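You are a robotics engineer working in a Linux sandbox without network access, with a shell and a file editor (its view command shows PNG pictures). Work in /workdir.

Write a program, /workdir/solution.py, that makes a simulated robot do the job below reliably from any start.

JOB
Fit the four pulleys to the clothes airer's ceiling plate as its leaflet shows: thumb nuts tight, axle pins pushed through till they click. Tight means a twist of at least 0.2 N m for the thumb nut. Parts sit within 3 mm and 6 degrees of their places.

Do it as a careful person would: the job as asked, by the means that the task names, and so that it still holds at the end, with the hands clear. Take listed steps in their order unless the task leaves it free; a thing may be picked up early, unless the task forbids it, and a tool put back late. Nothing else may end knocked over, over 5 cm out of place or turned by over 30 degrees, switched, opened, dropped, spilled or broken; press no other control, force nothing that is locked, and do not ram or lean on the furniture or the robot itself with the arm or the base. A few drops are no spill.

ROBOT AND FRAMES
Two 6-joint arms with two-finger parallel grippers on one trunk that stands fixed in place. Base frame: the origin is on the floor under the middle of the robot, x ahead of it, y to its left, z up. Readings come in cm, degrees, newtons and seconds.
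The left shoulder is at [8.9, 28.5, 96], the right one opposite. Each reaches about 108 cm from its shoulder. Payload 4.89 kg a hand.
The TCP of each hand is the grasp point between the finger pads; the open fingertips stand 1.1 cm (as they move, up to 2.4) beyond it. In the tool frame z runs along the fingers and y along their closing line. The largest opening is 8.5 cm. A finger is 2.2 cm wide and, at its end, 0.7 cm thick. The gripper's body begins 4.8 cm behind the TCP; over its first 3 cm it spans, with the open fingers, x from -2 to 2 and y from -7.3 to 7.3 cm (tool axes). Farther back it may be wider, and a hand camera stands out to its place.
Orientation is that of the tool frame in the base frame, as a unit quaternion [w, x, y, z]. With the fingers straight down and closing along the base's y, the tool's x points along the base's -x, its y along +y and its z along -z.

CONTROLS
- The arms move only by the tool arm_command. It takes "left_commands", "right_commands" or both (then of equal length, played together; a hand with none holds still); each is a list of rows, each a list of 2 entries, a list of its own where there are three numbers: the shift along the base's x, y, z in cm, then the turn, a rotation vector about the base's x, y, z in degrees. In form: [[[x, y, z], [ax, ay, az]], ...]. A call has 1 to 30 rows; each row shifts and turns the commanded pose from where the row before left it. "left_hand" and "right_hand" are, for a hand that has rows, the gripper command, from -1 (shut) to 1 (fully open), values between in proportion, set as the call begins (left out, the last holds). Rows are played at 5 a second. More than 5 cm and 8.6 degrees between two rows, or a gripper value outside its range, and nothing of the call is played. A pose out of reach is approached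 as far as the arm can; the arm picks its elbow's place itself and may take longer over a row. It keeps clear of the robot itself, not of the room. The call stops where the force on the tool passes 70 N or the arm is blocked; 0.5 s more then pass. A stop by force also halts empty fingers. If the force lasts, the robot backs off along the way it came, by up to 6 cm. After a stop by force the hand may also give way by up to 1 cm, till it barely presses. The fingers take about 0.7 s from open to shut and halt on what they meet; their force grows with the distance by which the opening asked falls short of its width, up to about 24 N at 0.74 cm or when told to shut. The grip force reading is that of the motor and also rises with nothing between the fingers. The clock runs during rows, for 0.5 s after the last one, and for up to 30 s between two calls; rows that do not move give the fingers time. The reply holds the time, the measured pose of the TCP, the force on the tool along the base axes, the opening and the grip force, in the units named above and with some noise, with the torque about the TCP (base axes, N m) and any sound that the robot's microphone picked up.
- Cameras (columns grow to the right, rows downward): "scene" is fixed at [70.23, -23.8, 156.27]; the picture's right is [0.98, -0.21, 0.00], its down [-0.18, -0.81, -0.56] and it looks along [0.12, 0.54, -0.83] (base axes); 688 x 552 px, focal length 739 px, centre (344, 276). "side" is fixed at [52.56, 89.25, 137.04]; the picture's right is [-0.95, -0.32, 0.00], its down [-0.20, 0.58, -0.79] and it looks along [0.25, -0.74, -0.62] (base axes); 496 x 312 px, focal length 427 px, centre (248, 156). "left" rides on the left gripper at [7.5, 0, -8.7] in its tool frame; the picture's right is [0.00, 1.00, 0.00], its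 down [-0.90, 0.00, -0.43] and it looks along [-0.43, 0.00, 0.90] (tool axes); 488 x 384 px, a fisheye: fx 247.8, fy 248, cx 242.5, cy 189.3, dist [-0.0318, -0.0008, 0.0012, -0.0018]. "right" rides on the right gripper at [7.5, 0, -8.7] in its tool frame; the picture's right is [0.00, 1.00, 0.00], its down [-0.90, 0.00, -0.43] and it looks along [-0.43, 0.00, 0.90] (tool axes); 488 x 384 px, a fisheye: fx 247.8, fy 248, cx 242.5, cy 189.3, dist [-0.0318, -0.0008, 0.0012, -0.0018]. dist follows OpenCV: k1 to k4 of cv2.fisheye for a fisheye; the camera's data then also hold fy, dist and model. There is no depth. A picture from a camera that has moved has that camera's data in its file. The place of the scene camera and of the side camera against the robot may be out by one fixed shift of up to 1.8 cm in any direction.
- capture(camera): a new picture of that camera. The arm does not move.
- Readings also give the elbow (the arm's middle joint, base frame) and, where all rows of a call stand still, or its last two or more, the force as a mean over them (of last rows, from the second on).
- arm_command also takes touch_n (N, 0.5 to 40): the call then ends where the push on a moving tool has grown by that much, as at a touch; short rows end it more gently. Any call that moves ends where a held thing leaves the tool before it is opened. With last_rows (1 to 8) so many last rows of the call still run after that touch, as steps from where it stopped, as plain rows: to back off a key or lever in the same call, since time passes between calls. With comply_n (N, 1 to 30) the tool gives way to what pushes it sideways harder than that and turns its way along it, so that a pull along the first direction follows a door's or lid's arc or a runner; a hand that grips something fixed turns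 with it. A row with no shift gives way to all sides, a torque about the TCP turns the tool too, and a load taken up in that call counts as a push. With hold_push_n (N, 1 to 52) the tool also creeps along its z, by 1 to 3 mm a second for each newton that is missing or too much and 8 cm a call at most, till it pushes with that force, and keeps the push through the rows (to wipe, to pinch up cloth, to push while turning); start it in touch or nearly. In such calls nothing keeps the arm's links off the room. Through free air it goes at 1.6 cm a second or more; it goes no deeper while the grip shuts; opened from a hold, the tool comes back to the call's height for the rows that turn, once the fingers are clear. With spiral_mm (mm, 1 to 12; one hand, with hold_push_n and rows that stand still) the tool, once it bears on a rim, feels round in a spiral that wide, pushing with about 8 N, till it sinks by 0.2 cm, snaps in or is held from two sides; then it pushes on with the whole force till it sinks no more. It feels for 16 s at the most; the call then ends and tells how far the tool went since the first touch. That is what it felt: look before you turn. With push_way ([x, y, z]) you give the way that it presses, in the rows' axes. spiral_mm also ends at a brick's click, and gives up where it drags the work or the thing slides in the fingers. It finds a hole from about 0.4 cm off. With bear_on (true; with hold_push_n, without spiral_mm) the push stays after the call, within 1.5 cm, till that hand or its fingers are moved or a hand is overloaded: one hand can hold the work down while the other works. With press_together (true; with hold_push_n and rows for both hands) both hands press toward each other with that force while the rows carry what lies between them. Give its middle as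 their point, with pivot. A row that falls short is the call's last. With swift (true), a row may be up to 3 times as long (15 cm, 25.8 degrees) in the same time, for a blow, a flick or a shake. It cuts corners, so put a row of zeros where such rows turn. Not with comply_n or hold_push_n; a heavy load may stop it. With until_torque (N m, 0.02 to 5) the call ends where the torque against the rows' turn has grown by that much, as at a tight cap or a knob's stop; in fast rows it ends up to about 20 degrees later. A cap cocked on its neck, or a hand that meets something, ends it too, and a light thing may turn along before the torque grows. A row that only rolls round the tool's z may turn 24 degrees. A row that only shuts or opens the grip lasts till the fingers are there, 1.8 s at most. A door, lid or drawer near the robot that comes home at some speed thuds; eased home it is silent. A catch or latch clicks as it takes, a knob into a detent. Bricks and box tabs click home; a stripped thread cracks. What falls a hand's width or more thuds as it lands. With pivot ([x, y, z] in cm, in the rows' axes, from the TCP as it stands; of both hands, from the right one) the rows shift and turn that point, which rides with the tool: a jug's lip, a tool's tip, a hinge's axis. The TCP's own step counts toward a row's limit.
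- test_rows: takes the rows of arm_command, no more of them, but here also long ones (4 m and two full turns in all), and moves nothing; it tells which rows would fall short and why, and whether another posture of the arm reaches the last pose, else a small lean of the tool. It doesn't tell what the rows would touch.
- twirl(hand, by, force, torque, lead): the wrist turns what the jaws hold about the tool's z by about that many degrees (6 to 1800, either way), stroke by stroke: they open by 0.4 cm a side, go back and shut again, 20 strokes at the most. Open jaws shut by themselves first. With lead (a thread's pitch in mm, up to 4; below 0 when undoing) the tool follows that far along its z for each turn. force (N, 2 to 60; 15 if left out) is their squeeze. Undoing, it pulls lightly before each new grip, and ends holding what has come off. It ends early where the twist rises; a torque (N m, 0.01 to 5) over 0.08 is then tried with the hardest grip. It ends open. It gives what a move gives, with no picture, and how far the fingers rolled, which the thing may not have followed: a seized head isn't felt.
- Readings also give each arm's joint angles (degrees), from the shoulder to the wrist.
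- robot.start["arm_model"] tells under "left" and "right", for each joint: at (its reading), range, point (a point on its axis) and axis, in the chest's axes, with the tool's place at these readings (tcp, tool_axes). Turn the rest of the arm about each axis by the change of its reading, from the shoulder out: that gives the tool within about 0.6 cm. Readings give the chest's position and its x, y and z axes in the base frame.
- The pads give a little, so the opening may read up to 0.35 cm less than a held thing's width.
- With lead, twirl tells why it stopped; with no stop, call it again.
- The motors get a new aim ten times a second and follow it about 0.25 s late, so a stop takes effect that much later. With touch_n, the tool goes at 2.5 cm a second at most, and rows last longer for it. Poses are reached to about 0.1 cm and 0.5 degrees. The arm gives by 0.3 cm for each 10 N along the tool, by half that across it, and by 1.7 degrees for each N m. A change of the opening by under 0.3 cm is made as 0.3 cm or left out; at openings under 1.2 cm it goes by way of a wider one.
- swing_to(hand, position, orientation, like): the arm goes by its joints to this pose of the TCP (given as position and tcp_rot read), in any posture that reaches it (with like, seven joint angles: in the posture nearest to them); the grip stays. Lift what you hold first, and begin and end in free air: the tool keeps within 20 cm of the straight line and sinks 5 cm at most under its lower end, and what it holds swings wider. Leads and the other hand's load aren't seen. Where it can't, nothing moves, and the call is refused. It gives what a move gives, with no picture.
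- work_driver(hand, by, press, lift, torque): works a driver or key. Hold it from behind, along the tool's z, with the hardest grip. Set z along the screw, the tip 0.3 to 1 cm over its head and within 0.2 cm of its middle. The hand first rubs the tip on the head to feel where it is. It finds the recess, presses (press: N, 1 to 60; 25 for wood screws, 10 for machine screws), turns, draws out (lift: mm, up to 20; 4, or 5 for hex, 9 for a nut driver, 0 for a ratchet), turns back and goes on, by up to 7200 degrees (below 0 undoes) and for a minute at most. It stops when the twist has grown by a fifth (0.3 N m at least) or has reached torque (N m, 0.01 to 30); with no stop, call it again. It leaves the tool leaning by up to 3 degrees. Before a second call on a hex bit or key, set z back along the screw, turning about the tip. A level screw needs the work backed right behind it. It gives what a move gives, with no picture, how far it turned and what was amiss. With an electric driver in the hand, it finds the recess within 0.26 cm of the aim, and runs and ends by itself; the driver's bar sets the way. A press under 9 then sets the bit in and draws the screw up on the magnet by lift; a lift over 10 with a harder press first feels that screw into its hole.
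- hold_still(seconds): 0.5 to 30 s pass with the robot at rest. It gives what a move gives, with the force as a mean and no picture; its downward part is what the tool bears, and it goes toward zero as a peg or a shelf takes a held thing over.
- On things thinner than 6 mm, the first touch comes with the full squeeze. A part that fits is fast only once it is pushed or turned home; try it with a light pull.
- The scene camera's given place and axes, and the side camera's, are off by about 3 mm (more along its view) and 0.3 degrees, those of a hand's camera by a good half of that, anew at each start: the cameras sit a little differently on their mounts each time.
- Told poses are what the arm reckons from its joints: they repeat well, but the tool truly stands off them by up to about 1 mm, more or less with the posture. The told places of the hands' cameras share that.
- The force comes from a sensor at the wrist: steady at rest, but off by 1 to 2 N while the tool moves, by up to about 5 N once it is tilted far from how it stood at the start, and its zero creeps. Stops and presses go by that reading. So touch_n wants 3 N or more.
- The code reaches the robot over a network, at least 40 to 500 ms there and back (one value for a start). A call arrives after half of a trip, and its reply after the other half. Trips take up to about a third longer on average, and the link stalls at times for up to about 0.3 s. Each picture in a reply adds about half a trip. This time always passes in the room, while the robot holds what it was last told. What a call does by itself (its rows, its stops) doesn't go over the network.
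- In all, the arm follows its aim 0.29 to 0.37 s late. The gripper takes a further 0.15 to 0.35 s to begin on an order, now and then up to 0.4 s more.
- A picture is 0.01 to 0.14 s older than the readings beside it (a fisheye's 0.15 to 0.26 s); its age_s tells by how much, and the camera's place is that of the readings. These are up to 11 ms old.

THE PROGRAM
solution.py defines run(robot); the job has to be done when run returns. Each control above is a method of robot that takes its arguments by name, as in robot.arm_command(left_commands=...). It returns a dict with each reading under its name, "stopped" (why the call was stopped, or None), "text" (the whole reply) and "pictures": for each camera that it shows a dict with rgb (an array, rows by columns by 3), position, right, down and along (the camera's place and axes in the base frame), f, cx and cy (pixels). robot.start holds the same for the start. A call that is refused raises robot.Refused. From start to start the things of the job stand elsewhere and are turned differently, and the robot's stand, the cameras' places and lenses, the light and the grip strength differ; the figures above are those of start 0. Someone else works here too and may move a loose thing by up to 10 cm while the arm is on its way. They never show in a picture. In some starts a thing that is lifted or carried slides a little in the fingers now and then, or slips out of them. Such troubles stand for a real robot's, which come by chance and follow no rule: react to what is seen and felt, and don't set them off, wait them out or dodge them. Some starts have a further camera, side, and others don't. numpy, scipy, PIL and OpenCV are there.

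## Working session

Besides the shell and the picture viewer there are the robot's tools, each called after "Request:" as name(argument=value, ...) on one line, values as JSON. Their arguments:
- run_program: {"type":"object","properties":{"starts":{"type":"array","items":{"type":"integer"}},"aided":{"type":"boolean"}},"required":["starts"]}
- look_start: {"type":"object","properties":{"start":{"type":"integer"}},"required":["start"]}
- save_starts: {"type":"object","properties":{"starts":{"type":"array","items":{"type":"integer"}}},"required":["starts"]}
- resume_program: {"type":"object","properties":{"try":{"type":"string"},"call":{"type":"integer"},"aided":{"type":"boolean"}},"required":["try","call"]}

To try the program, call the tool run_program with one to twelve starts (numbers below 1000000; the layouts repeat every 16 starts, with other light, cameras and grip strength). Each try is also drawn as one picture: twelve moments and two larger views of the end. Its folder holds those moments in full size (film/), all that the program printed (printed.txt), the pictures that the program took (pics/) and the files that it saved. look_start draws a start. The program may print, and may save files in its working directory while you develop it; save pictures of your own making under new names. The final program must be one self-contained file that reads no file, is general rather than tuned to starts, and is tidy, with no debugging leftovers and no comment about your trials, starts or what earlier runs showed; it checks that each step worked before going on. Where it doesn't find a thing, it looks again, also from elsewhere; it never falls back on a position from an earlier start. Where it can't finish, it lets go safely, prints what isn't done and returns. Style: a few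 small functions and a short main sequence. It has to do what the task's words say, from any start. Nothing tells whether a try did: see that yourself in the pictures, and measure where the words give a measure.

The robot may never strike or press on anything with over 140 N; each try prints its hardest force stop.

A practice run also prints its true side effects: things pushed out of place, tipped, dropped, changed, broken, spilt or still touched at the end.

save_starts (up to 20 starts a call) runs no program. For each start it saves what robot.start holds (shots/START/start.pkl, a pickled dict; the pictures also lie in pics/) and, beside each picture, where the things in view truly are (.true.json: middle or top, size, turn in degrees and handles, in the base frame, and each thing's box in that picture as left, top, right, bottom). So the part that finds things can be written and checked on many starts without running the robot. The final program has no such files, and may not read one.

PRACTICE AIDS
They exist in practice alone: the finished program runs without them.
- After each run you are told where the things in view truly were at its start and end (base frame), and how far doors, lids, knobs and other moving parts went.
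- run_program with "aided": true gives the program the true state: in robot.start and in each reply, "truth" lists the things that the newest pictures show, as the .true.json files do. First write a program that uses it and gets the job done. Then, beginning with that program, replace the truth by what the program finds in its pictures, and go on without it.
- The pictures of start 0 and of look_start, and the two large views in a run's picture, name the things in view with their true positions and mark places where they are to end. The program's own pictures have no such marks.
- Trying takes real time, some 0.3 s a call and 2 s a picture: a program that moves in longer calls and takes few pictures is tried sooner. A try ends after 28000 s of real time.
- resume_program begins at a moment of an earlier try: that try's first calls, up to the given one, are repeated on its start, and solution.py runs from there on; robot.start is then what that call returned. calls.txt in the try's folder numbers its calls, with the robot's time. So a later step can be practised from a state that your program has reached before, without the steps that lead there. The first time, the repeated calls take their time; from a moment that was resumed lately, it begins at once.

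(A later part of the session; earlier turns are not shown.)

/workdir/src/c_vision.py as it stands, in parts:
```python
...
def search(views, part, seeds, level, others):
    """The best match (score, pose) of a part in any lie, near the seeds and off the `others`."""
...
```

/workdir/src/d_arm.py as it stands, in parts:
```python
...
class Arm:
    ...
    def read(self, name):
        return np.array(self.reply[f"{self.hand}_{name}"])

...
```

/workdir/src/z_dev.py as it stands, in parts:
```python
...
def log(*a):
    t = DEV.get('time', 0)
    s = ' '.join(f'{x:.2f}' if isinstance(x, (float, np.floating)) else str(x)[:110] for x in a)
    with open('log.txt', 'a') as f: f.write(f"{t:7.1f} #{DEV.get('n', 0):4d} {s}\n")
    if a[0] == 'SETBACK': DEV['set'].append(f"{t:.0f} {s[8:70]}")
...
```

```bash
cd /workdir; cat src/f_handle.py; cat src/d_arm.py
```

```text
# ---------------------------------------------------------------- fetching and carrying

# How deep a part may lie between the fingertips, and how far off their middle.
FIRM = (0.6, 0.35), (0, 0.6, -0.6)
SLIGHT = (0.35, 0.1), (0, 0.8, -0.8)


class Grip(NamedTuple):
    part: Part
    tool: np.ndarray   # the hand's pose as it takes the part
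    held: np.ndarray   # the part's pose in the hand
    width: float

    def opening(self):
        return self.width + 1.2

    def fingers(self, tool):
        return at(tool, hand_points(self.opening()))


def tool_turns(arm, part, pose, steepest):
    """Ways for the hand to stand to a part, as (the part's frame, rotation), the most upright first."""
    outward, ways = unit((at(pose) - arm.pivots[0]) * [1, 1, 0]), []
    for spin, side in product(part.spins, (1, -1)):
        facing = spun(pose, spin)
        across = side * facing[:3, 1]
        ahead = unit(np.cross(across, Z))
        for pitch in range(-steepest, min(steepest, 30) + 1, 5) if abs(across[2]) < 0.6 else ():
            rotation = np.c_[-ahead, across, np.cross(across, ahead)] @ turn(-pitch * Y)
            cost = abs(pitch) + 80 * abs(across[2]) - 2 * ahead @ outward - 0.1 * side
            ways.append((cost + (part is YOKE) * norm(spin) / 2, facing, rotation))
    return [way[1:] for way in sorted(ways, key=lambda way: way[0])]


def grips(arm, bench, part, pose, steepest, useful, hold=FIRM):
    """The useful grips with which the hand gets at a part."""
    for facing, rotation in tool_turns(arm, part, pose, steepest):
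        pinch = at(facing, part.pinch)
        body = (at(pose, part.hull) - pinch) @ rotation
        width = np.ptp(body[norm(body[:, ::2], axis=1) < 1.6, 1])
        for depth, offset in product(*hold):
            tool = frame(pinch, rotation) @ frame((offset, 0, depth - FINGER))
            grip = Grip(part, tool, inv(tool) @ (pose if part is YOKE else facing), width)
            points = grip.fingers(tool)
            if (useful(grip) and points[:, 2].min() > bench.level() + 0.15
                    and min(bench.room(points).min(), distance(part.solids, pose, points).min()) > 0.15):
                if arm.reaches(tool) and arm.reaches(tool @ frame(-3 * Z)):
                    yield grip
                break


def can_put(arm, bench, grip, place):
    tool = place @ inv(grip.held)
    return tool[2, 2] < -0.45 and bench.room(grip.fingers(tool)).min() > 0.1 and arm.reaches(tool)


def plan_grip(arm, bench, part, pose, goal=None):
    """A grip with which the arm gets a level part to the goal, or None."""
    def upright(grip):
        return (grip.tool @ grip.held)[2, 2] > 0.999

    steepest = 60 if goal is None else 0 if part is PIN else 30
    return next((grip for grip in grips(arm, bench, part, pose, steepest, upright)
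                 if goal is None or can_put(arm, bench, grip, goal)), None)


def look_closely(arm, bench, part, pose, goal=None):
    """Look from above till the part is seen where the hand waits. Gives its pose and a grip."""
    for _ in range(4):
        grip = plan_grip(arm, bench, part, pose, goal)
        require(grip, f"the {part.name} is out of reach")
        arm.go(raised(grip.tool, 7), 7)
        bench.forget(part, pose)
        seen = [new for new in bench.spot([arm.look()], part, at(pose), 3 if part.rack else 12)
                if all(norm(at(new) - at(other)) > 1.5 for other in bench.loose[part])]
        require(seen, f"the {part.name} is gone")
        before, pose = pose, min(seen, key=lambda new: norm(at(new) - at(pose)))
        bench.remember(part, pose)
        if norm(at(pose) - at(before)) < 1 and alike(part, before, pose, 8):
            grip = plan_grip(arm, bench, part, pose, goal)
            require(grip, f"the {part.name} is out of reach")
            return pose, grip
    raise Setback(f"the {part.name} does not stay in its place")


def take(arm, bench, pose, grip):
    part, fingers = grip.part, grip.tool[:3, 2]
    bench.forget(part, pose)
    if norm((raised(grip.tool, 7) - arm.pose())[:3] * [8, 8, 8, 1]) > 2.5:
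        arm.go(raised(grip.tool @ frame(-3 * Z), 6))
    arm.aim(grip.tool @ frame(-3 * Z), grip.opening())
    arm.shift(3 * fingers, step=0.5, touch_n=6)
    log('take', part.name, at(grip.tool), *yaw_and_lean(grip.tool), at(arm.pose()) - at(grip.tool), arm.read('ft_force'))  # dev
    require((at(grip.tool) - at(arm.pose())) @ fingers < 0.3, f"the fingers met something beside the {part.name}")
    width = arm.grip(0)
    log('  width', width, grip.width)  # dev
    require(abs(width - grip.width) < 0.45, f"the fingers missed the {part.name}")
    held = inv(arm.pose()) @ grip.tool @ grip.held
    held[1, 3] = grip.held[1, 3]
    arm.load = grip._replace(held=held, width=width)
    truth(arm, part, held, 'gripped')  # dev
    arm.shift(2 * Z, step=1)


def carry(arm, bench, place):
    """Bring the held part to the pose, no higher than the things on the way call for."""
    grip = arm.load
    poses, heights = arm.path(place @ inv(grip.held), 2), np.arange(0, 10, 0.5)
    points = np.vstack([at(grip.held, grip.part.hull), hand_points(grip.width)[::3]])
    swept = np.array([at(pose, points) for pose in poses])
    needs = np.full(len(poses), heights[-1])
    for height in heights[::-1]:
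        needs[(needs <= height + 0.5) & (bench.room(swept + height * Z).min(1) > 1)] = height
    apart = np.clip(abs(np.arange(len(poses)) - np.arange(len(poses))[:, None]) - 1, 0, None)
    lifts = (needs - 1.5 * apart).max(1)
    log('carry', ' '.join(f'{lift:.0f}' for lift in lifts))  # dev
    arm.follow([raised(poses[0], height) for height in np.arange(0, lifts[0], 2)]
               + [raised(pose, lift) for pose, lift in zip(poses, lifts)]
               + [raised(poses[-1], height) for height in np.arange(0, lifts[-1], 2)[::-1]])


def check_held(arm, view):
    """Correct the part's pose in the hand by the view."""
    part, held, view.gap = arm.load.part, arm.load.held, arm.load.width
    require(not arm.slipped(), f"the {part.name} slipped out")
    pose, quality = refine([view], part.outline, arm.pose() @ held, [0.2, 0.1, 0, 0, 0, 0.3])
    log('held', part.name, at(inv(arm.pose() @ held) @ pose), quality)  # dev
    truth(arm, part, held, 'held')  # dev
    if quality > 0.5:
        arm.load = arm.load._replace(held=inv(arm.pose()) @ pose)


def asides(way, first):
    """Small shifts across the way by which a hole is sought."""
    return [0 * Z] + [0.16 * turn(angle * way) @ first for angle in (0, 120, 240, 180, 60, 300)]


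def lower(arm, target, height):
    """Lower what the hand holds onto its seat, giving way sideways. Tells how far short it stays."""
    arm.aim(raised(target, height))
    unloaded, stalls = arm.read("ft_force"), 0
    arm.shift(-(height + 0.15) * Z, step=0.25, touch_n=4)
    for _ in range(20):
        force, short = arm.read("ft_force") - unloaded, arm.pose()[2, 3] - target[2, 3]
        log('  lower', at(arm.pose()) - at(target), force, bool(arm.reply['stopped']))  # dev
        stalls += force[2] > 2.5
        if short < 0.12 or stalls == 4:
            break
        arm.shift(arm.give(force - 6 * Z))
    return short


def let_go(arm, opening):
    arm.load = None
    arm.grip(opening)
    arm.shift(7 * Z, step=2.5)


def set_down(arm, bench, place):
    carry(arm, bench, raised(place, 1.5))
    arm.shift(-1.6 * Z, step=0.25, touch_n=3)
    bench.lost = at(place, arm.load.part.middle)
    let_go(arm, arm.load.opening())


def park(arm):
    arm.post = None
    if norm(at(arm.pose()) - at(PARKED[arm.hand])) > 2:
        arm.shift(8 * Z, step=2)
        arm.go(PARKED[arm.hand])


def free_places(left, bench, part, pose, goal):
    """Free places that the left hand reaches with ease, as level frames, the nearest first."""
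    steps = sorted(np.array(list(product(range(-40, 41, 2), range(-40, 41, 2), [0]))), key=norm)
    points = np.r_[at(pose)[:2], bench.level()] + np.array(steps)
    points = points[(bench.beyond(points) < 0) & (bench.gaps(points + 0.2 * Z) > 2.9)]
    for point, yaw in product(points, (0, 45, -45, 90, -90, 135, -135, 180)):
        place = frame(point, turn((heading(goal) + yaw) * Z))
        body = at(place, part.hull * [1, 1, 0] + 0.2 * Z)
        if (bench.gaps(body).min() > 1.6 and bench.beyond(body).max() < 2.5
                and left.reaches(frame(point + 3 * Z, turn(-15 * Y) @ DOWN))):
            yield place


def moves(arm, bench, part, pose, lie, places):
    """Ways to lay a part down in the given lie, as (grip, pose)."""
    def lying(grip):
        """The part's pose over the origin, a little raised if the fingers need that."""
        rest = part.resting(0 * Z, turn(lie))
        return raised(rest, np.clip(0.15 - grip.fingers(rest @ inv(grip.held))[:, 2].min(), 0, 9))

    def useful(grip):
        rest = lying(grip)
        tool = rest @ inv(grip.held)
        return tool[2, 2] < -0.45 and abs(tool[2, 1]) < 0.2 and at(rest, part.hull)[:, 2].min() < 0.7

    def plain_way(grip, place):
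        """A hand that leans far must not roll far as well."""
        tools = grip.tool, place @ inv(grip.held)
        return (max(tool[2, 2] for tool in tools) < -0.8
                or np.ptp([arm.joints_for(tool)[-1] for tool in tools]) < 60)

    for hold in (FIRM, SLIGHT):
        for grip in islice(grips(arm, bench, part, pose, 60, useful, hold), 36):
            for place in np.array(places) @ lying(grip):
                if can_put(arm, bench, grip, place) and plain_way(grip, place):
                    yield grip, place


def plan_move(arm, bench, part, pose, places):
    """A grip and a pose for a part: upright, or else one that it can be righted from, or else any."""
    def righting(pose):
        return next(moves(arm, bench, part, pose, part.lies[0], places), None)

    if (move := righting(pose)) or bench.lost is None:
        return move
    others = [move for lie in part.lies[1:] for move in
              islice(moves(arm, bench, part, pose, lie, RANDOM.permutation(places)), 3)]
    return next((move for move in others if righting(move[1])), others and others[RANDOM.integers(len(others))])


def move_aside(left, right, bench, part, pose, goal):
    """Stand a part where the left hand can take it well. Gives the pose that it was put in."""
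    places = list(islice(free_places(left, bench, part, pose, goal), 200))
    arm = next((arm for arm in (left, right) if plan_move(arm, bench, part, pose, places)), None)
    require(arm, f"the {part.name} cannot be got at")
    park(right if arm is left else left)
    if bench.lost is None:
        pose, _ = look_closely(arm, bench, part, pose)
    move = plan_move(arm, bench, part, pose, places)
    require(move, f"the {part.name} cannot be got at")
    log('move', arm.hand, at(pose), pose[2, :3], 'to', at(move[1]), move[1][2, :3], *yaw_and_lean(move[1] @ inv(move[0].held)))  # dev
    take(arm, bench, pose, move[0])
    set_down(arm, bench, move[1])
    arm.shift(5 * Z)
    park(right)
    return move[1]


def supply(left, right, bench, part, goal):
    """See to it that a part lies so that the left hand can bring it to the goal. Gives its pose."""
    for _ in range(6):
        if bench.lost is not None:
            park(right)
            pose = find_lost(left, bench, part)
            bench.settle(part, pose)
        if bench.lost is not None:
            move_aside(left, right, bench, part, pose, goal)
            continue
        if not bench.loose[part]:
            park(right)
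            bench.count(look_around(left, LOOKOUTS, 6), part)
            require(bench.loose[part], f"no loose {part.name} is to be found")
        poses = sorted(bench.loose[part], key=lambda pose: norm(at(pose) - at(goal)))
        for pose in poses:
            if plan_grip(left, bench, part, pose, goal):
                return pose
        bench.settle(part, move_aside(left, right, bench, part, poses[0], goal))
    raise Setback(f"the {part.name} does not come to lie as it should")

# ---------------------------------------------------------------- arms

FINGER = 2.3   # how far the fingertips stand beyond the TCP
PARKED = {"left": frame((55, 40, 100), DOWN), "right": frame((38, -26, 100), DOWN)}


class Setback(Exception):
    """A step did not work out and has to be begun again."""


def require(condition, complaint):
    if not condition:
        raise Setback(complaint)


def attitude(yaw, lean=(0, 0, 0)):
    """The tool pointing down, turned by yaw about the vertical and then tipped by `lean`."""
    return turn(lean) @ turn(yaw * Z) @ DOWN


def yaw_and_lean(pose):
    fingers = pose[:3, 2]
    lean = unit(np.cross(-Z, fingers)) * np.degrees(np.arccos(np.clip(-fingers[2], -1, 1)))
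    return heading(turn(-lean) @ pose[:3, :3] @ DOWN), lean


def hand_points(opening):
    """Points on the fingers, the gripper's body, the wrist and the camera, in the tool's frame."""
    fingers = [(x, side * (opening / 2 + y), z) for x in np.linspace(-1.1, 1.1, 5) for side in (-1, 1)
               for y, z in ((0, FINGER), (0.7, FINGER), (0, 1.5), (0.7, 1.5), (0, 0.7), (0.8, 0.7),
                            (0, -0.3), (1.2, -0.3), (2.2, -1.7), (3.2, -3.2))]
    body = product((-2, 2), np.linspace(-7.3, 7.3, 9), (-4.8, -7.8))
    wrist = product((-4.5, 4.5), (-4.5, 0, 4.5), (-12, -16, -20, -25, -30))
    camera = product((5.5, 9.5), (-2, 2), (-8, -11))
    return np.array([*fingers, *body, *wrist, *camera])


class Arm:
    def __init__(self, robot, hand):
        self.robot, self.hand, self.reply = robot, hand, robot.start
        self.mount = np.zeros(6)
        self.load = None   # the Grip on the part that it holds
        self.post = None   # where it holds the plate down
        self.heard_click = False
        model, joints = robot.start["arm_model"][hand], [0, 1, 3, 4, 5, 6]
        chest = frame(robot.start["chest position"], np.transpose(robot.start["chest axes"]))
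        self.rest, self.ranges = (np.array(model[key])[joints] for key in ("at", "range"))
        self.pivots = at(chest, model["point"])[joints]
        self.axes = unit(np.array(model["axis"])[joints] @ chest[:3, :3].T)
        self.rest_pose = chest @ frame(model["tcp"], np.transpose(model["tool_axes"]))

    def read(self, name):
        return np.array(self.reply[f"{self.hand}_{name}"])

    def pose(self):
        w, *xyz = self.read("tcp_rot")
        return frame(self.read("position"), Rotation.from_quat([*xyz, w]).as_matrix())

    def links(self, angles):
        """The joints' pivots and axes, and the tool's pose, at these joint angles."""
        chain, pivots, axes = np.eye(4), [], []
        for pivot, axis, angle in zip(self.pivots, self.axes, angles - self.rest):
            pivots.append(at(chain, pivot))
            axes.append(chain[:3, :3] @ axis)
            chain = chain @ frame(pivot, turn(angle * axis)) @ frame(-pivot)
        return np.array(pivots), np.array(axes), chain @ self.rest_pose

    def joints_for(self, target):
        """Joint angles that reach the pose, or None."""
        angles = self.rest.astype(float)
        for _ in range(16):
            pivots, axes, tool = self.links(angles)
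            miss = np.r_[at(target) - at(tool), 0.35 * turn_of((target @ inv(tool))[:3, :3])]
            if norm(miss) < 0.02:
                return np.r_[angles[:5], wrap(angles[5])]
            gains = np.vstack([np.cross(axes, at(tool) - pivots).T, 20 * axes.T])
            step = np.degrees(np.linalg.solve(gains.T @ gains + 0.3 * np.eye(6), gains.T @ miss))
            angles += step * min(1, 25 / abs(step[:5]).max())
            angles[2] = max(angles[2], 2)
        return None

    def reaches(self, target, headroom=7):
        """Whether the arm gets to the pose and straight above it, with the elbow still bent and
        the wrist's joints well over the bench."""
        for height in (0, headroom):
            angles = self.joints_for(raised(target, height))
            if (angles is None or angles[2] < 16 or self.links(angles)[0][3:5, 2].min() < BENCH[2] + 11
                    or (abs(angles - self.ranges.mean(1)) > np.ptp(self.ranges, axis=1) / 2 - 2).any()):
                return False
        return True

    def unwound(self, yaw, angles):
        """The yaw plus the whole turns with which the wrist joint stands at its angle."""
        return yaw + 360 * round((angles[[0, -1]] @ self.axes[[0, -1], 2] - yaw) / 360)

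    def play(self, rows, opening=None, **options):
        """Play rows of (shift, turn). Tells whether they ran to their end."""
        if opening is not None:
            options[f"{self.hand}_hand"] = float(np.clip(opening / 4.25 - 1, -1, 1))
        for first in range(0, len(rows), 30):
            options[f"{self.hand}_commands"] = np.array(rows[first:first + 30], float).tolist()
            self.reply = self.robot.arm_command(**options)
            self.heard_click |= "snap" in self.reply["text"]
            if self.reply["stopped"]:
                require(not self.slipped(), "the part slipped out of the fingers")
                return False
        return True

    def slipped(self):
        lost = "left the tool" in (self.reply["stopped"] or "")
        return self.load is not None and (lost or abs(self.read("width") - self.load.width) > 0.45)

    def shift(self, way, step=4.5, **options):
        count = int(norm(way) / step) + 1
        return self.play([(way / count, 0 * Z)] * count, **options)

    def grip(self, opening):
        self.play([(0 * Z, 0 * Z)] * 2, opening)
        return float(self.read("width"))

    def twist(self, angle, torque):
        """Turn what the fingers pinch clockwise. Tells whether it took that torque (N m)."""
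        self.reply = self.robot.twirl(hand=self.hand, by=angle, torque=torque, force=60)
        return "rose to the torque asked" in self.reply["text"]

    def path(self, target, step=4.5):
        """Poses on the straight way to the target, a row apart."""
        start, angles = self.pose(), self.joints_for(target)
        require(angles is not None, "a pose is out of reach")
        (yaw0, lean0), (yaw1, lean1) = yaw_and_lean(start), yaw_and_lean(target)
        yaw0, yaw1 = self.unwound(yaw0, self.read("joint angles")), self.unwound(yaw1, angles)
        length, angle = norm(at(target) - at(start)), abs(yaw1 - yaw0) + norm(lean1 - lean0)
        knots = np.linspace([*at(start), yaw0, *lean0], [*at(target), yaw1, *lean1],
                            int(max(length / step, angle / 8.4)) + 2)
        return [frame(knot[:3], attitude(knot[3], knot[4:])) for knot in knots]

    def follow(self, poses, opening=None):
        rows = [(at(b) - at(a), turn_of((b @ inv(a))[:3, :3])) for a, b in zip(poses, poses[1:])]
        require(self.play(rows + [(0 * Z, 0 * Z)], opening), "the arm was stopped on its way")
        require(norm(at(self.pose()) - at(poses[-1])) < 1, "the arm fell short")

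    def go(self, target, opening=None):
        self.follow(self.path(target), opening)

    def aim(self, target, opening=None):
        """Go to the pose and take out what the arm then still stands off."""
        for _ in range(3):
            self.go(target, opening)
            miss, opening = inv(target) @ self.pose(), None
            if norm(at(miss)) < 0.06 and norm(turn_of(miss[:3, :3])) < 0.4:
                break

    def give(self, force):
        """How far the arm gives under a force on the tool."""
        fingers = self.pose()[:3, 2]
        return 0.028 * force + 0.012 * (force @ fingers) * fingers

    def look(self):
        picture = self.robot.capture(camera=self.hand)["pictures"][self.hand]
        return View(picture, 0 if self.load else float(self.read("width")), self.mount)
```

```bash
cd /workdir; cp -r src src_old23; cat src/a_geom.py src/b_shapes.py
```

```text
"""Fit four pulleys to the airer's ceiling plate: yokes, thumb nuts, wheels, axle pins.

Lengths are in cm, angles in degrees, forces in N. A pose is a 4 x 4 matrix in the base frame.
"""
from contextlib import suppress
from dataclasses import dataclass
from functools import cached_property
from itertools import combinations, islice, product
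from typing import Callable, NamedTuple

import cv2
import numpy as np
from numpy.linalg import inv, norm
from scipy.ndimage import map_coordinates
from scipy.optimize import least_squares
from scipy.spatial import ConvexHull
from scipy.spatial.transform import Rotation

X, Y, Z = np.eye(3)
DOWN = np.diag([-1.0, 1.0, -1.0])
RANDOM = np.random.default_rng()


# ---------------------------------------------------------------- geometry

def turn(vector):
    return cv2.Rodrigues(np.radians(np.asarray(vector, float)))[0]


def turn_of(rotation):
    return np.degrees(Rotation.from_matrix(rotation).as_rotvec())


def frame(position=(0, 0, 0), rotation=np.eye(3)):
    pose = np.eye(4)
    pose[:3, :3], pose[:3, 3] = rotation, position
    return pose


def at(pose, points=(0, 0, 0)):
    return np.asarray(points, float) @ pose[:3, :3].T + pose[:3, 3]


def raised(pose, height):
    return frame(height * Z) @ pose


def spun(pose, vector):
    """The pose turned about its own axes."""
    return pose @ frame(rotation=turn(vector))


def heading(pose):
    return np.degrees(np.arctan2(pose[1, 0], pose[0, 0]))


def unit(vectors):
    return vectors / (norm(vectors, axis=-1, keepdims=True) + 1e-12)


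def wrap(angle, period=360):
    return (angle + period / 2) % period - period / 2


# ---------------------------------------------------------------- outlines of the parts
# An outline has a row for each edge point: place, tangent, way to the brighter side, colour
# channel. It is given in the part's own frame, as seen from the point `eye` of that frame.

GREY, BLUE, BRASS, ORANGE = range(4)


def edge_rows(points, tangents, brighter, channel):
    columns = np.broadcast_arrays(points, tangents, brighter)
    return np.hstack([*columns, np.full((len(points), 1), channel)])


def line(start, end, brighter, count, channel=GREY):
    start, end = np.array(start, float), np.array(end, float)
    along = (np.arange(count)[:, None] + 0.5) / count
    return edge_rows(start + along * (end - start), unit(end - start), brighter, channel)


def rectangle(x0, x1, half_width, z, x_count, y_count):
    w = half_width
    return np.vstack([line([x0, -w, z], [x1, -w, z], Y, x_count),
                      line([x0, w, z], [x1, w, z], -Y, x_count),
                      line([x0, -w, z], [x0, w, z], X, y_count),
                      line([x1, -w, z], [x1, w, z], -X, y_count)])


def circle(centre, axis, radius, count, channel=GREY):
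    """The rim of a dark hole."""
    angle = (np.arange(count)[:, None] + 0.5) * 2 * np.pi / count
    out = np.cos(angle) * Y + np.sin(angle) * np.cross(axis, Y)
    return edge_rows(centre + radius * out, np.cross(axis, out), out, channel)


def drum(eye, axis, radius, half_length, channel):
    """The silhouette of a short cylinder about the origin."""
    ends = []
    for side in (-1, 1):
        rim = circle(side * half_length * axis, axis, radius, 40, channel)
        sight = unit(eye - rim[:, :3])
        mantle = (sight * rim[:, 6:9]).sum(1)
        rim[:, 6:9] = -rim[:, :3]
        ends.append(rim[((mantle > 0) != (side * sight @ axis > 0)) & (abs(mantle) > 0.05)])
    return np.vstack(ends)


def rod(eye, radius, x0, x1, count, channel):
    """The two sides of a bright cylinder along x."""
    side = unit(np.cross(X, eye))
    return np.vstack([line(x0 * X + s * radius * side, x1 * X + s * radius * side, -s * side,
                           count, channel) for s in (-1, 1)])


def plate_outline(eye):
    """Origin: middle of the top face; x toward the studs."""
    holes = [circle(y * Y, Z, 0.435, 10) for y in (-14.1, 14.1)]
    return np.vstack([rectangle(-4.5, 4.5, 15.5, 0, 14, 36), *holes])


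def yoke_outline(eye):
    """Origin: under the foot, midway between the cheeks; x toward the stud hole."""
    foot = np.vstack([line([1.2, -1.5, 0.3], [6, -1.5, 0.3], Y, 10),
                      line([1.2, 1.5, 0.3], [6, 1.5, 0.3], -Y, 10),
                      line([6.01, -1.5, 0.3], [6.01, 1.5, 0.3], -X, 8),
                      circle([4.6, 0, 0.3], Z, 0.32, 10)])
    seen = foot[:, 0] - 1.2 > 3.1 * (foot[:, 0] - eye[0]) / (eye[2] - 0.3)
    return np.vstack([foot[seen], rectangle(0.75, 1.05, 1.5, 3.4, 1, 6),
                      rectangle(-1.05, -0.75, 1.5, 3.4, 1, 6)])


def nut_outline(eye):
    """Origin: middle; z along the thread."""
    rim = circle(0.7 * Z, Z, 1.2, 24, BRASS)
    rim[:, 6:9] *= -1
    return np.vstack([rim[rim[:, 6:9] @ unit(eye) > -0.3], circle(0.7 * Z, Z, 0.28, 12)])


def wheel_outline(eye):
    """Origin: middle; x along the bore."""
    rim = drum(eye, X, 1.8, 0.55, ORANGE)
    bore = circle(np.sign(eye[0]) * 0.62 * X, X, 0.32, 12)
    return np.vstack([rim[rim[:, 2] > -0.5], bore[:12 * int(abs(unit(eye)[0]) > 0.45)]])


def pin_outline(eye):
    """Origin: middle of the head; x toward the tip."""
    rows = [rod(eye, 0.28, 1.2, 3.1, 8, BLUE)]
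    for x, radius, brighter in ((-0.35, 0.7, -X), (0.35, 0.7, X), (3.35, 0.2, -X)):
        rim = circle(x * X, X, radius, 20, BLUE)
        facing = rim[:, 6:9] @ unit(eye * [0, 1, 1]) > 0.5
        rim[:, 6:9] = brighter
        rows.append(rim[facing])
    return np.vstack(rows)


def outline_at(outline, pose, eye):
    rows = outline(at(inv(pose), eye))
    rotation = pose[:3, :3].T
    return np.hstack([at(pose, rows[:, :3]), rows[:, 3:6] @ rotation, rows[:, 6:9] @ rotation,
                      rows[:, 9:]])



# ---------------------------------------------------------------- bodies of the parts

class Solid(NamedTuple):
    """A box, or the cylinder that fills it along `axis` (0 for x, 2 for z)."""
    low: tuple
    high: tuple
    axis: int = None

    def distance(self, points):
        half = np.subtract(self.high, self.low) / 2
        off = abs(points - self.low - half)
        if self.axis is not None:
            off[..., 1] = np.hypot(off[..., 1], off[..., 2 - self.axis])
        return (off - half).max(-1)

    def edges(self, sight):
        low, high = np.array(self.low), np.array(self.high)
        if self.axis is None:
            corners = np.array(list(product(*zip(low, high))))
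            ends = [pair for pair in combinations(corners, 2) if (pair[0] != pair[1]).sum() == 1]
            rims = []
        else:
            axis, radius = np.eye(3)[self.axis], high[1]
            side = radius * unit(np.cross(axis, sight))
            ends = [(low * axis + s * side, high * axis + s * side) for s in (-1, 1)]
            rims = [circle(end * axis, axis, radius, int(radius * 25)) for end in (low, high)]
        return np.vstack(rims + [line(a, b, 0 * Z, int(norm(b - a) / 0.25)) for a, b in ends])


def cylinder(axis, radius, start, end):
    low, high = np.full(3, -radius), np.full(3, radius)
    low[axis], high[axis] = start, end
    return Solid(low, high, axis)


def distance(solids, pose, points):
    local = at(inv(pose), points)
    return np.min([solid.distance(local) for solid in solids], axis=0)


SIGHTS = unit(np.random.default_rng(0).normal(size=(500, 3)))


@dataclass(eq=False)
class Part:
    name: str
    outline: Callable
    colour: int
    solids: list
    rings: list     # holes and bands that show on it: middle, axis, radius
    lies: list      # turns into the ways that it can rest; the first is as it is laid out
    height: float   # of its origin above the bench, as it is laid out
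    period: int     # it looks the same again after this turn about the vertical; 0: after any
    merits: tuple   # that a match must have: of its outline when level, of its edges in any lie
    pinch: tuple    # the point between the finger pads
    spins: list     # turns of its frame after which the fingers can close along y
    home: tuple     # of its origin, in the frame of a fitted yoke
    rack: Solid = None

    @cached_property
    def hull(self):
        return np.vstack([solid.edges(unit(X + Y + Z))[::2, :3] for solid in self.solids])

    @cached_property
    def middle(self):
        return (self.hull.min(0) + self.hull.max(0)) / 2

    @cached_property
    def edges(self):
        """For each of SIGHTS, the edges that show: place from the middle, tangent, and the side
        of the tangent on which the part lies (0: on both)."""
        def covered(points, start):
            rays = points[:, None] + np.arange(start, 6, 0.15)[:, None] * sight
            return distance(self.solids, frame(), rays).min(1) < -0.03

        table = []
        for sight in SIGHTS:
            rows = np.vstack([solid.edges(sight) for solid in self.solids]
                             + [circle(*ring, int(4 + 20 * ring[2])) for ring in self.rings])
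            rows = rows[~covered(rows[:, :3], 0.1)]
            places, tangents = np.hsplit(rows[np.linspace(0, len(rows) - 1, 72).astype(int), :6], 2)
            aside = 0.22 * unit(np.cross(tangents, sight))
            sides = 1.0 * covered(places + aside, -6) - covered(places - aside, -6)
            table.append(np.c_[places - self.middle, tangents, sides])
        return np.float32(table)

    def resting(self, point, rotation):
        """The pose in which it rests on the point."""
        return frame(point - (self.hull @ rotation[2]).min() * Z, rotation)


YOKE = Part("yoke", yoke_outline, BLUE,
            solids=[Solid((-1.05, -1.5, 0), (6, 1.5, 0.3)),
                    Solid((-1.05, -1.5, 0.25), (-0.75, 1.5, 3.4)),
                    Solid((0.75, -1.5, 0.25), (1.05, 1.5, 3.4))],
            rings=[([x, 0, z], Z, 0.3) for x in (2.2, 4.6) for z in (0, 0.3)]
            + [([x, 0, 2.56], X, 0.33) for x in (-1.05, 1.05)],
            lies=[0 * X, 90 * X, -90 * X, -90 * Y, 146 * Y, 58 * Y], height=0.0, period=360,
            merits=(1.45, 0.62), pinch=(0, 0, 2.0), spins=[0 * Z, 90 * Z], home=(0, 0, 0))
NUT = Part("thumb nut", nut_outline, BRASS,
           solids=[cylinder(2, 1.26, -0.2, 0.7), cylinder(2, 0.75, -0.7, -0.15)],
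           rings=[(z * Z, Z, 0.28) for z in (-0.7, 0.7)],
           lies=[0 * Y, 90 * Y, -90 * Y, 180 * Y], height=0.7, period=0, merits=(1.35, 0.87),
           pinch=(0, 0, 0.3), spins=np.outer(range(0, 360, 10), Z), home=(4.6, 0, 1.6))
WHEEL = Part("wheel", wheel_outline, ORANGE,
             solids=[cylinder(0, 1.85, -0.63, 0.63)],
             rings=[(x * X, X, 0.32) for x in (-0.63, 0.63)],
             lies=[0 * Y, 90 * Y], height=2.4, period=180, merits=(1.3, 0.74),
             pinch=(0, 0, 0), spins=np.outer(range(0, 360, 20), X), home=(0, 0, 2.5),
             rack=Solid((-2.5, -2.5, -2.4), (2.5, 2.5, -0.9)))
PIN = Part("axle pin", pin_outline, BLUE,
           solids=[cylinder(0, 0.69, -0.7, 0.7), cylinder(0, 0.28, 0.65, 3.4)],
           rings=[(x * X, X, 0.7) for x in (-0.35, 0.35)],
           lies=[0 * Y, -40 * Y], height=1.5, period=360, merits=(1.35, 0.63),
           pinch=(-0.3, 0, 0.13), spins=np.outer(range(0, 360, 20), X), home=(-1.75, 0, 2.56),
           rack=Solid((-1, -2.5, -1.5), (3.4, 2.5, -0.7)))
NUT_FACE = circle(0.7 * Z, Z, 0.75, 16)[:, :3]   # plain on top, where the underside has its hub
PARTS = YOKE, NUT, WHEEL, PIN
PLATE = Solid((-4.5, -15.5, -0.4), (4.5, 15.5, 0))
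STUD = Solid((4.3, -0.3, 0), (4.9, 0.3, 1.5))   # in the frame of its yoke
STATIONS = 10.8, 3.6, -3.6, -10.8   # along the plate, from the robot's left to its right
```

```bash
cd /workdir; cat src/c_vision.py src/z_dev.py; cat dev/u2.py dev/u5.py dev/sum.py; cat resume.sh
```

```text
# ---------------------------------------------------------------- vision

def blur(image, sigma):
    return cv2.GaussianBlur(image, (0, 0), sigma)


class View:
    """A fisheye picture of a hand's camera. `gap` is how much shows between the fingers, and
    `mount` corrects the camera's told pose."""

    def __init__(self, picture, gap, mount):
        u, _, v = np.linalg.svd(np.array([picture[k] for k in ("right", "down", "along")]).T)
        self.told = frame(picture["position"], u @ v)
        self.focal = np.array([picture["f"], picture["fy"]])
        self.centre = np.array([picture["cx"], picture["cy"]])
        self.distortion = np.r_[picture["dist"][::-1], 1]
        self.gap = gap
        self.correct(mount)
        rgb = picture["rgb"].astype(np.float32)
        rgb /= np.median((rgb / (rgb.mean(2, keepdims=True) + 1e-3))[20:200, 80:-80], axis=(0, 1)) * 100
        r, g, b = np.moveaxis(rgb, 2, 0)
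        self.rgb = rgb
        self.channels = np.array([rgb.mean(2), b, np.clip(2 * g - r - 1.2 * b, 0, None),
                                  np.clip(np.minimum(r - 1.5 * g, 2 * (g - b)), 0, None)])

    def correct(self, mount):
        self.pose = self.told @ frame(mount[:3], turn(mount[3:]))
        self.eye = at(self.pose)

    def pixels(self, points):
        q = (points - self.eye) @ self.pose[:3, :3]
        across = np.hypot(q[..., 0], q[..., 1]) + 1e-9
        angle = np.arctan2(across, q[..., 2])
        scale = angle * np.polyval(self.distortion, angle ** 2) / across
        return q[..., :2] * scale[..., None] * self.focal + self.centre

    def shows(self, pixels):
        """Which pixels lie in the picture and clear of the gripper."""
        u, v = np.moveaxis((pixels - self.centre) / self.focal, -1, 0)
        between = (abs(u) < 0.035 * self.gap) & (v < 0.52)
        return (np.hypot(u, v) < 0.94) & (v > -0.74) & ((v < 0.08) | between)

    def sample(self, channel, pixels):
        index = np.broadcast_arrays(channel, pixels[..., 1], pixels[..., 0])
        return map_coordinates(self.channels, index, order=1, mode="nearest")

    def lookup(self, image, pixels):
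        values = cv2.remap(image, np.float32(pixels), None, cv2.INTER_LINEAR)
        return np.atleast_3d(values) * self.shows(pixels)[..., None]

    def layers(self, colour):
        """For each pixel: the edge's direction (cosine and sine of twice its angle), the way in
        which it gets more like the colour (steel, brass, the wheels' plastic), and how like it is."""
        def ramp(values, none, full):
            return np.clip((values - none) / (full - none), 0, 1)

        r, g, b = np.moveaxis(blur(self.rgb, 0.7) + 0.02, 2, 0)
        tint = {BLUE: ramp(b / r, 0.9, 0.98) * ramp(b / np.percentile(g[20:200, 80:-80], 25), 1.25, 1.6),
                BRASS: ramp(b / g, 0.65, 0.5) * ramp(g / r, 0.55, 0.62) * ramp(g / r, 0.98, 0.9),
                ORANGE: ramp(g / r, 0.62, 0.55) * ramp(b / g, 0.95, 0.85)}[colour]
        tint = blur(tint, 1.5)
        rise = np.dstack(np.gradient(tint)[::-1])
        dy, dx = np.gradient(blur(np.sqrt(self.rgb), 0.7), axis=(0, 1))
        grain = np.dstack([(dx * dx - dy * dy).sum(2), (2 * dx * dy).sum(2)])
        return np.dstack([grain / ((dx * dx + dy * dy).sum(2, keepdims=True) + 0.04 ** 2),
                          rise / np.sqrt((rise ** 2).sum(2, keepdims=True) + 0.1 ** 2), tint])

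    def slopes(self, channel, grid):
        """Directions of a channel's edges on a level grid of points, weak edges shorter."""
        pixels = self.pixels(grid).astype(np.float32)
        top = cv2.remap(self.channels[channel], pixels, None, cv2.INTER_LINEAR)
        slope = np.array(np.gradient(blur(top, 0.7)))
        return slope / np.sqrt((slope ** 2).sum(0) + 0.05 ** 2) * self.shows(pixels)


def scan(view, outline, centre, reach, yaws, step, count=1):
    """The best matches (score, pose) of a level part within `reach` of `centre`."""
    cells = int(reach / step)
    margin = int(norm(outline(20 * Z - 5 * X)[:, :2], axis=1).max() / step * 1.3) + 2
    ticks = np.arange(-cells - margin, cells + margin + 1) * step
    plane = np.dstack([*np.meshgrid(ticks, ticks, indexing="ij"), np.zeros((len(ticks),) * 2)])
    size, fields = 2 * cells + 1, {}
    scores = np.zeros((len(yaws), size, size), np.float32)
    for score, yaw in zip(scores, yaws):
        rows = outline_at(outline, frame(rotation=turn(yaw * Z)), view.eye - centre)
        for row in rows:
            level = round(row[2] / step) * step if reach > 5 else round(row[2], 1)
            key = int(row[9]), level
            if key not in fields:
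                fields[key] = view.slopes(key[0], plane + centre + level * Z)
            sight = view.eye - centre - row[:3]
            tangent, brighter = (w[:2] - sight[:2] * w[2] / sight[2] for w in (row[3:6], row[6:9]))
            normal = unit(tangent[::-1] * [1, -1])
            normal *= np.sign(normal @ brighter) / len(rows)
            i, j = np.round(row[:2] / step).astype(int) + margin
            along_x, along_y = fields[key][:, i:i + size, j:j + size]
            score += float(normal[0]) * along_x + float(normal[1]) * along_y
    best, matches = scores.max(0), []
    for _ in range(count):
        i, j = np.unravel_index(best.argmax(), best.shape)
        place = centre + np.array([i - cells, j - cells, 0]) * step
        matches.append((best[i, j], frame(place, turn(yaws[scores[:, i, j].argmax()] * Z))))
        cv2.circle(best, (int(j), int(i)), int(2.2 / step), -1, -1)
    return matches


def find_edges(view, rows, window):
    """For each visible outline point: the row, the edge's pixel, its normal, whether it is there."""
    rows = rows[view.shows(view.pixels(rows[:, :3]))]
    pixel = view.pixels(rows[:, :3])
    tangent, brighter = (view.pixels(rows[:, :3] + 0.01 * rows[:, k:k + 3]) - pixel for k in (3, 6))
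    normal = unit(tangent[:, ::-1] * [1, -1])
    normal *= np.sign((normal * brighter).sum(1))[:, None]
    offsets = np.arange(-window - 0.75, window + 0.8, 0.25)
    path = pixel[:, None] + offsets[:, None] * normal[:, None]
    values = np.mean([view.sample(rows[:, 9:], path + s * unit(tangent)[:, None])
                      for s in (-0.7, 0, 0.7)], axis=0)
    rise = values[:, 6:] - values[:, :-6]
    strength = rise.max(1)
    weight = np.clip(rise - 0.7 * strength[:, None], 0, None) + 1e-9
    weight *= abs(np.arange(rise.shape[1]) - rise.argmax(1)[:, None]) < 6
    offset = weight @ offsets[3:-3] / weight.sum(1)
    found = (strength > 0.06) & (abs(offset) < window - 0.2)
    return rows, pixel + offset[:, None] * normal, normal, found


def refine(views, outline, pose, freedom, mount=None, windows=(4, 2.5, 2)):
    """Fit the pose to the edges in the views. `freedom` is how far it may shift and turn along its
    own axes. A given `mount` is fitted too, in place. Gives the pose and the share of edges met."""
    spread = np.r_[freedom, [] if mount is None else [0.2] * 3 + [0.3] * 3]
    change = np.zeros(len(spread))

    def moved(change):
        step = change * spread
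        if mount is not None:
            mount[:] = step[6:]
            for view in views:
                view.correct(mount)
        return pose @ frame(step[:3], turn(step[3:6]))

    def misses(change):
        placed = moved(change)
        return np.concatenate([((view.pixels(at(placed, points)) - pixels) * normals).sum(1)
                               for view, points, pixels, normals in seen])

    for window in windows:
        placed, seen, total = moved(change), [], 0
        for view in views:
            rows, pixels, normals, found = find_edges(view, outline_at(outline, placed, view.eye), window)
            seen.append((view, at(inv(placed), rows[found, :3]), pixels[found], normals[found]))
            total += len(rows)
        change = least_squares(lambda c: np.r_[misses(c), 0.4 * c], change, loss="soft_l1",
                               f_scale=0.4).x
    return moved(change), (abs(misses(change)) < 0.9).sum() / max(total, 16)



def likeness(views, images, part, rotations, middles):
    """How well the part's edges and colour meet the views' in each of many poses."""
    score = 0
    for view, image in zip(views, images):
        sights = np.einsum("nji,nj->ni", rotations, view.eye - middles)
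        rows = part.edges[(sights @ SIGHTS.T).argmax(1)]
        points, tangents = (rows[..., k:k + 3] @ rotations.transpose(0, 2, 1) for k in (0, 3))
        pixels = view.pixels(points + middles[:, None])
        ahead = view.pixels(points + middles[:, None] + 0.05 * tangents)
        u, v = np.moveaxis(unit(ahead - pixels), 2, 0)
        cosine, sine, rise_u, rise_v, tint = np.moveaxis(view.lookup(image, pixels), 2, 0)
        score += (cosine * (v * v - u * u) - 2 * sine * u * v + 0.3 * tint
                  + 0.6 * rows[..., 6] * (rise_v * u - rise_u * v)).mean(1)
        if part is NUT:
            pixels = view.pixels(NUT_FACE @ rotations.transpose(0, 2, 1) + middles[:, None])
            marks = norm(view.lookup(image, pixels)[..., :2], axis=2).mean(1)
            score -= 0.7 * marks * np.clip(2 * unit(sights)[:, 2] - 0.4, 0, 1)
    return score / len(views)


def search(views, part, seeds, level, others):
    """The best match (score, pose) of a part in any lie, near the seeds and off the `others`."""
    def jiggled(rotations, vectors):
        return Rotation.from_rotvec(vectors.reshape(-1, 3)).as_matrix() @ rotations

    def lowest(rotations):
        return (rotations[:, 2] @ (part.hull - part.middle).T).min(1)

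    def scored(rotations, middles):
        sunk = np.clip(level - 0.1 - middles[:, 2] - lowest(rotations), 0, None)
        known = (norm(middles[:, None] - np.reshape(others, (-1, 3)), axis=2) < 1.2).any(1)
        return likeness(views, images, part, rotations, middles) - 3 * sunk - known

    count, size = 30000, np.ptp(part.hull, axis=0).max()
    layers = [view.layers(part.colour) for view in views]
    patches = [blur(layer[..., 4], 3) * (1 - blur(layer[..., 4], 5 * size)) for layer in layers]
    weights = np.prod([view.lookup(patch, view.pixels(seeds[None])) + 0.03
                       for view, patch in zip(views, patches)], axis=0).ravel()
    rotations = RANDOM.choice([turn(lie) for lie in part.lies[:1] + part.lies], count)
    rotations = jiggled(rotations, np.outer(RANDOM.uniform(0, 2 * np.pi, count), Z))
    rotations = jiggled(rotations, RANDOM.normal(size=(count, 3)) * RANDOM.uniform(0, 0.5, (count, 1)))
    middles = RANDOM.choice(seeds, count, p=weights / weights.sum())
    middles += RANDOM.normal(size=(count, 3)) * size / 8
    middles[:, 2] = level - lowest(rotations) + abs(RANDOM.normal(size=count)) * 0.7
    for step, keep in zip(np.geomspace(0.45, 0.025, 12), np.geomspace(600, 5, 12).astype(int)):
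        images = [blur(layer, 7 * step + 0.3) for layer in layers]
        best = np.argsort(-scored(rotations, middles))[:keep]
        for _ in range(2):
            brood = max(8, 1200 // keep)
            noise = RANDOM.normal(size=(2, brood, keep, 3)) * RANDOM.uniform(0.2, 1, (2, brood, keep, 1))
            noise[:, 0] = 0
            rotations = jiggled(np.tile(rotations[best], (brood, 1, 1)), noise[0] * 2 * step / size)
            middles = (middles[best] + noise[1] * step).reshape(-1, 3)
            scores = scored(rotations, middles)
            best = scores.reshape(brood, keep).argmax(0) * keep + np.arange(keep)
        rotations, middles, scores = rotations[best], middles[best], scores[best]
    best = scores.argmax()
    return scores[best], frame(middles[best], rotations[best]) @ frame(-part.middle)


# DEV-ONLY
DEV = {}
np.set_printoptions(suppress=True, linewidth=200, precision=2)
def log(*a):
    t = DEV.get('time', 0)
    s = ' '.join(f'{x:.2f}' if isinstance(x, (float, np.floating)) else str(x)[:110] for x in a)
    with open('log.txt', 'a') as f: f.write(f"{t:7.1f} #{DEV.get('n', 0):4d} {s}\n")
    if a[0] == 'SETBACK': DEV['set'].append(f"{t:.0f} {s[8:70]}")
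def dev_start(robot):
    DEV.update(robot=robot, n=0, set=[], truth=None)
    for name in ('arm_command', 'capture', 'twirl'):
        def wrapped(f=getattr(robot, name), **k):
            r = f(**k); DEV['n'] += 1; DEV['time'] = r.get('time', DEV.get('time', 0))
            if r.get('truth') is not None and 'pictures' in r and r['pictures']: DEV['truth'] = r['truth']
            t = r.get('text', '')
            if 'heard' in t: log('   HEARD', t.split('heard')[1].split('\n')[0][:60])
            if r.get('stopped') and 'as was asked' not in r['stopped'] and 'amount asked' not in r['stopped']: log('   STOPPED', r['stopped'][:110], r['stopped'][110:220])
            return r
        setattr(robot, name, wrapped)
def dev_end(robot):
    print('END', DEV['time'])
def truth(arm, part, held, tag, home=None):
    if 'truth' not in DEV['robot'].start: return
    if tag not in ('held', 'placed', 'hover'): DEV['robot'].capture(camera=arm.hand)
    T = DEV['truth']; T = T['things'] if isinstance(T, dict) else T
    ref = arm.pose() @ held if home is None else home
    off = {YOKE: [2.475, 0, 1.7], PIN: [1.37, 0, 0]}.get(part, [0, 0, 0])
    c = [t for t in T if part.name in t['name']]
    if not c: return log('   TRUE', tag, 'none')
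    t = min(c, key=lambda t: norm(at(ref, off) - t['centre']))
    log('   TRUE', tag, part.name, at(inv(ref), t['centre']) - off, 'yaw', t['yaw'] if part is NUT else wrap(t['yaw'] + 90 - heading(ref), 180), 'tilt', t['tilt'], t['foot_top_z'])

import pickle, base64
RESUME = None
NAMED = {p.name: p for p in PARTS}
def dev_step(steps, left, right, bench):
    b = dict(bench.__dict__)
    for k in ('loose', 'laid_out'): b[k] = {p.name: x for p, x in b[k].items()}
    b['fitted'] = [(p.name, s) for p, s in b['fitted']]
    load = left.load and (left.load.part.name, *left.load[1:])
    state = dict(left=len(steps), n=DEV['n'], mounts=(left.mount, right.mount), bench=b, post=right.post, load=load)
    DEV.setdefault('states', {})[DEV['n']] = pickle.dumps(state)
    pickle.dump(DEV['states'], open('states.pkl', 'wb'))
    log('STEP', steps[0][0])
def dev_load(state, bench):
    b = state['bench']
    for k in ('loose', 'laid_out'): b[k] = {NAMED[p]: x for p, x in b[k].items()}
    b['fitted'] = {(NAMED[p], s) for p, s in b['fitted']}
    bench.__dict__.update(b)
def dev_resume(steps, left, right, bench):
    if not RESUME: return steps
    state = pickle.loads(base64.b64decode(RESUME))
    left.mount[:], right.mount[:] = state['mounts']
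    DEV['n'], right.post = state['n'], state['post']
    dev_load(state, bench)
    if state['load']:
        left.load = Grip(NAMED[state['load'][0]], *state['load'][1:])
        draw_back(left, right, bench)
    return steps[-state['left']:][:COUNT]
from off import *
for st in range(int(sys.argv[1]),16,2):
    L,R=arms(st); b=true_bench(st); out=[]; t00=time.time()
    for part in PARTS:
        for station in STATIONS:
            goal=before_cheek(b,station) if part is PIN else b.home(part,station); t0=time.time()
            poses=sorted(b.loose[part],key=lambda p:norm(at(p)-at(goal)))
            for pose in poses:
                g=plan_grip(L,b,part,pose,goal)
                if g: break
            if g:
                y,l=yaw_and_lean(g.tool); y2,_=yaw_and_lean(goal@inv(g.held)); o=at(g.held,part.pinch)
                s='%d/%d>%d'%(y,round(norm(l)),y2)+('' if abs(o[0])<.01 else 'o')+('' if abs(o[2]-1.7)<.01 else 's')+('x' if g.width<2.2 and part is YOKE else '')
            else:
                pose=poses[0]; places=list(islice(free_places(L,b,part,pose,goal),200))
                for arm in (L,R):
                    m=plan_move(arm,b,part,pose,places)
                    if m: break
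                s='MOVE(%s %s %s)'%(at(pose)[:2].round(),arm.hand,m and (round(norm(yaw_and_lean(m[0].tool)[1])),at(m[1]).round(1)))
            if time.time()-t0>2: s+='[%.0fs]'%(time.time()-t0)
            out.append(s); b.forget(part,pose); b.lost=None; b.fitted.add((part,station))
        out.append('|')
    print(st,' '.join(out),round(time.time()-t00),flush=True)
from off import *
st=5
L,R=arms(st); b=true_bench(st)
for s in STATIONS: b.fitted.add((YOKE,s))
b.loose[YOKE]=[]; b.loose[NUT]=[]
for xy in ((104.6,-3.9),(105.2,-3.7),(107,-3),(109,-3),(111,-3),(104,12),(108,12),(104,28),(109,28)):
  pose=frame((*xy,72.7)); b.lost=at(pose)
  for arm in (L,R):
    o=[]
    for pitch in (30,35,40,45,50,55):
      outward=np.degrees(np.arctan2(*(at(pose)-arm.pivots[0])[1::-1]))
      rot=turn(outward*Z)@turn(-pitch*Y)@DOWN
      tool=frame(at(pose,NUT.pinch),rot)@frame((0,0,0.35-FINGER))
      a=arm.joints_for(tool)
      o.append(None if a is None else (pitch,round(a[2]),round(float(arm.links(a)[0][3:5,2].min()),1)))
    if any(o): print(xy,arm.hand,o)
import sys,glob,re,numpy as np
np.set_printoptions(suppress=True,linewidth=220,precision=2)
for d in sorted(glob.glob(f'/workdir/runs/{sys.argv[1]}_*')):
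    L=open(d+'/log.txt').read().split('\n')
    def last(tag): return np.array([float(l.split()[-1]) for l in L if tag in l])
    plate=np.array([float(l.split()[-1]) for l in L if re.search(r'\d plate \[',l)])
    placed={k:last('placed '+k) for k in ('yoke','thumb','wheel')}
    held={k:last('held '+k) for k in ('yoke','thumb','wheel','axle')}
    tw=[(l.split('twist')[1].split()[0][1:],l.split('twist')[1].split()[1][0],round(float(l.split('twist')[1].split()[2]))) for l in L if '  twist ' in l]
    sq=[l for l in L if 'squeeze' in l]; widths=[float(l.split('squeeze')[1].split()[0]) for l in sq[3::4]]
    gf=sq[3].split('squeeze')[1].split()[1] if sq else ''
    snaps=sum('snap' in l for l in L); heard=[l.split('HEARD')[1].strip() for l in L if 'HEARD' in l and 'snap' not in l]
    npin=[];
    for l in L:
        if 'held axle' in l: npin.append(0)
        if '  pin ' in l: npin[-1]+=1
    nl=[]
    for l in L:
        if re.search(r'held (yoke|thumb|wheel)',l): nl.append(0)
        if '  lower ' in l and nl: nl[-1]+=1
    print(d[-3:],'plate min %.2f'%plate.min(),'placed',[round(v.min(),2) for v in placed.values() if len(v)],'held',[round(v.min(),2) for v in held.values() if len(v)],'grip',gf,'w',widths,'snaps',snaps,heard,'pin',npin,'lower',nl)
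    print('    ',' '.join('%s%s%d'%t for t in tw))
#!/bin/sh
# resume.sh RUN CALL COUNT [extra.py]: build a dev program that goes on from that step
cd /workdir
python - "$@" <<'PY'
import sys,pickle,base64
st=pickle.load(open(f'runs/{sys.argv[1]}/states.pkl','rb'))[int(sys.argv[2])]
open('src/zz_resume.txt','w').write(f"\nRESUME = {base64.b64encode(st)!r}\nCOUNT = {sys.argv[3]}\n"+(open(sys.argv[4]).read() if len(sys.argv)>4 else ''))
PY
./build.sh dev zz_resume.txt
```

```bash
cd /workdir; ls runs | tail -30; cat > dev/pq.py <<'E'
import sys,glob,re,numpy as np
for d in sorted(glob.glob(f'/workdir/runs/02[35]_*')):
    L=open(d+'/log.txt').read().split('\n'); step=''; out=[]; prev=None; n=0; big=[]
    for l in L:
        if 'STEP' in l: step=l.split('STEP')[1].strip()
        m=re.search(r'\d plate \[(.*?)\] (\S+) (\S+)',l)
        if m:
            p=np.array(m[1].split(),float); h=float(m[2]); q=float(m[3]); n+=1
            if q<0.7: out.append('%s:%.2f'%(''.join(w[0] for w in step.split()),q))
            if prev is not None:
                dd=np.linalg.norm(p-prev[0])+abs((h-prev[1]+180)%360-180)*0.19
                if dd>0.3: big.append('%s:%.1f'%(''.join(w[0] for w in step.split()),dd))
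            prev=p,h
    nut=[max(np.array(re.search(r'nut \[(.*?)\]',l)[1].split(),float)[1::2]) for l in L if re.search(r'   nut \[',l)]
    print(d[-3:],n,' '.join(out),'| moved',' '.join(big),'| nut',min(nut))
E
python dev/pq.py
```

```text
022_start321
022_start322
022_start323
022_start332
022_start336
023_start400
023_start401
023_start402
023_start403
023_start404
023_start405
023_start406
023_start407
023_start408
023_start409
023_start410
023_start411
024_start405
025_start412
025_start413
025_start414
025_start415
025_start416
025_start418
025_start419
025_start420
025_start421
025_start425
025_start426
025_start437
400 47  | moved stn3o:0.4 | nut 0.83
401 47  | moved  | nut 0.73
402 47  | moved  | nut 0.77
403 47  | moved  | nut 0.77
404 47  | moved  | nut 0.77
405 52  | moved fap4:0.4 | nut 0.77
406 47  | moved fap2:0.4 | nut 0.63
407 47  | moved  | nut 0.8
408 47  | moved  | nut 0.73
409 47  | moved  | nut 0.8
410 47  | moved  | nut 0.77
411 47  | moved  | nut 0.77
412 47  | moved  | nut 0.77
413 47  | moved  | nut 0.73
414 47  | moved stn3o:0.3 | nut 0.83
415 47  | moved  | nut 0.73
416 47  | moved  | nut 0.73
418 47  | moved  | nut 0.8
419 47  | moved  | nut 0.77
420 47  | moved  | nut 0.8
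421 49  | moved fap2:0.3 | nut 0.7
425 48  | moved stn1o:0.3 stn3o:8.5 stn4o:6.6 | nut 0.0
426 47  | moved  | nut 0.8
437 20 sy4:0.57 | moved  | nut 0.8
```

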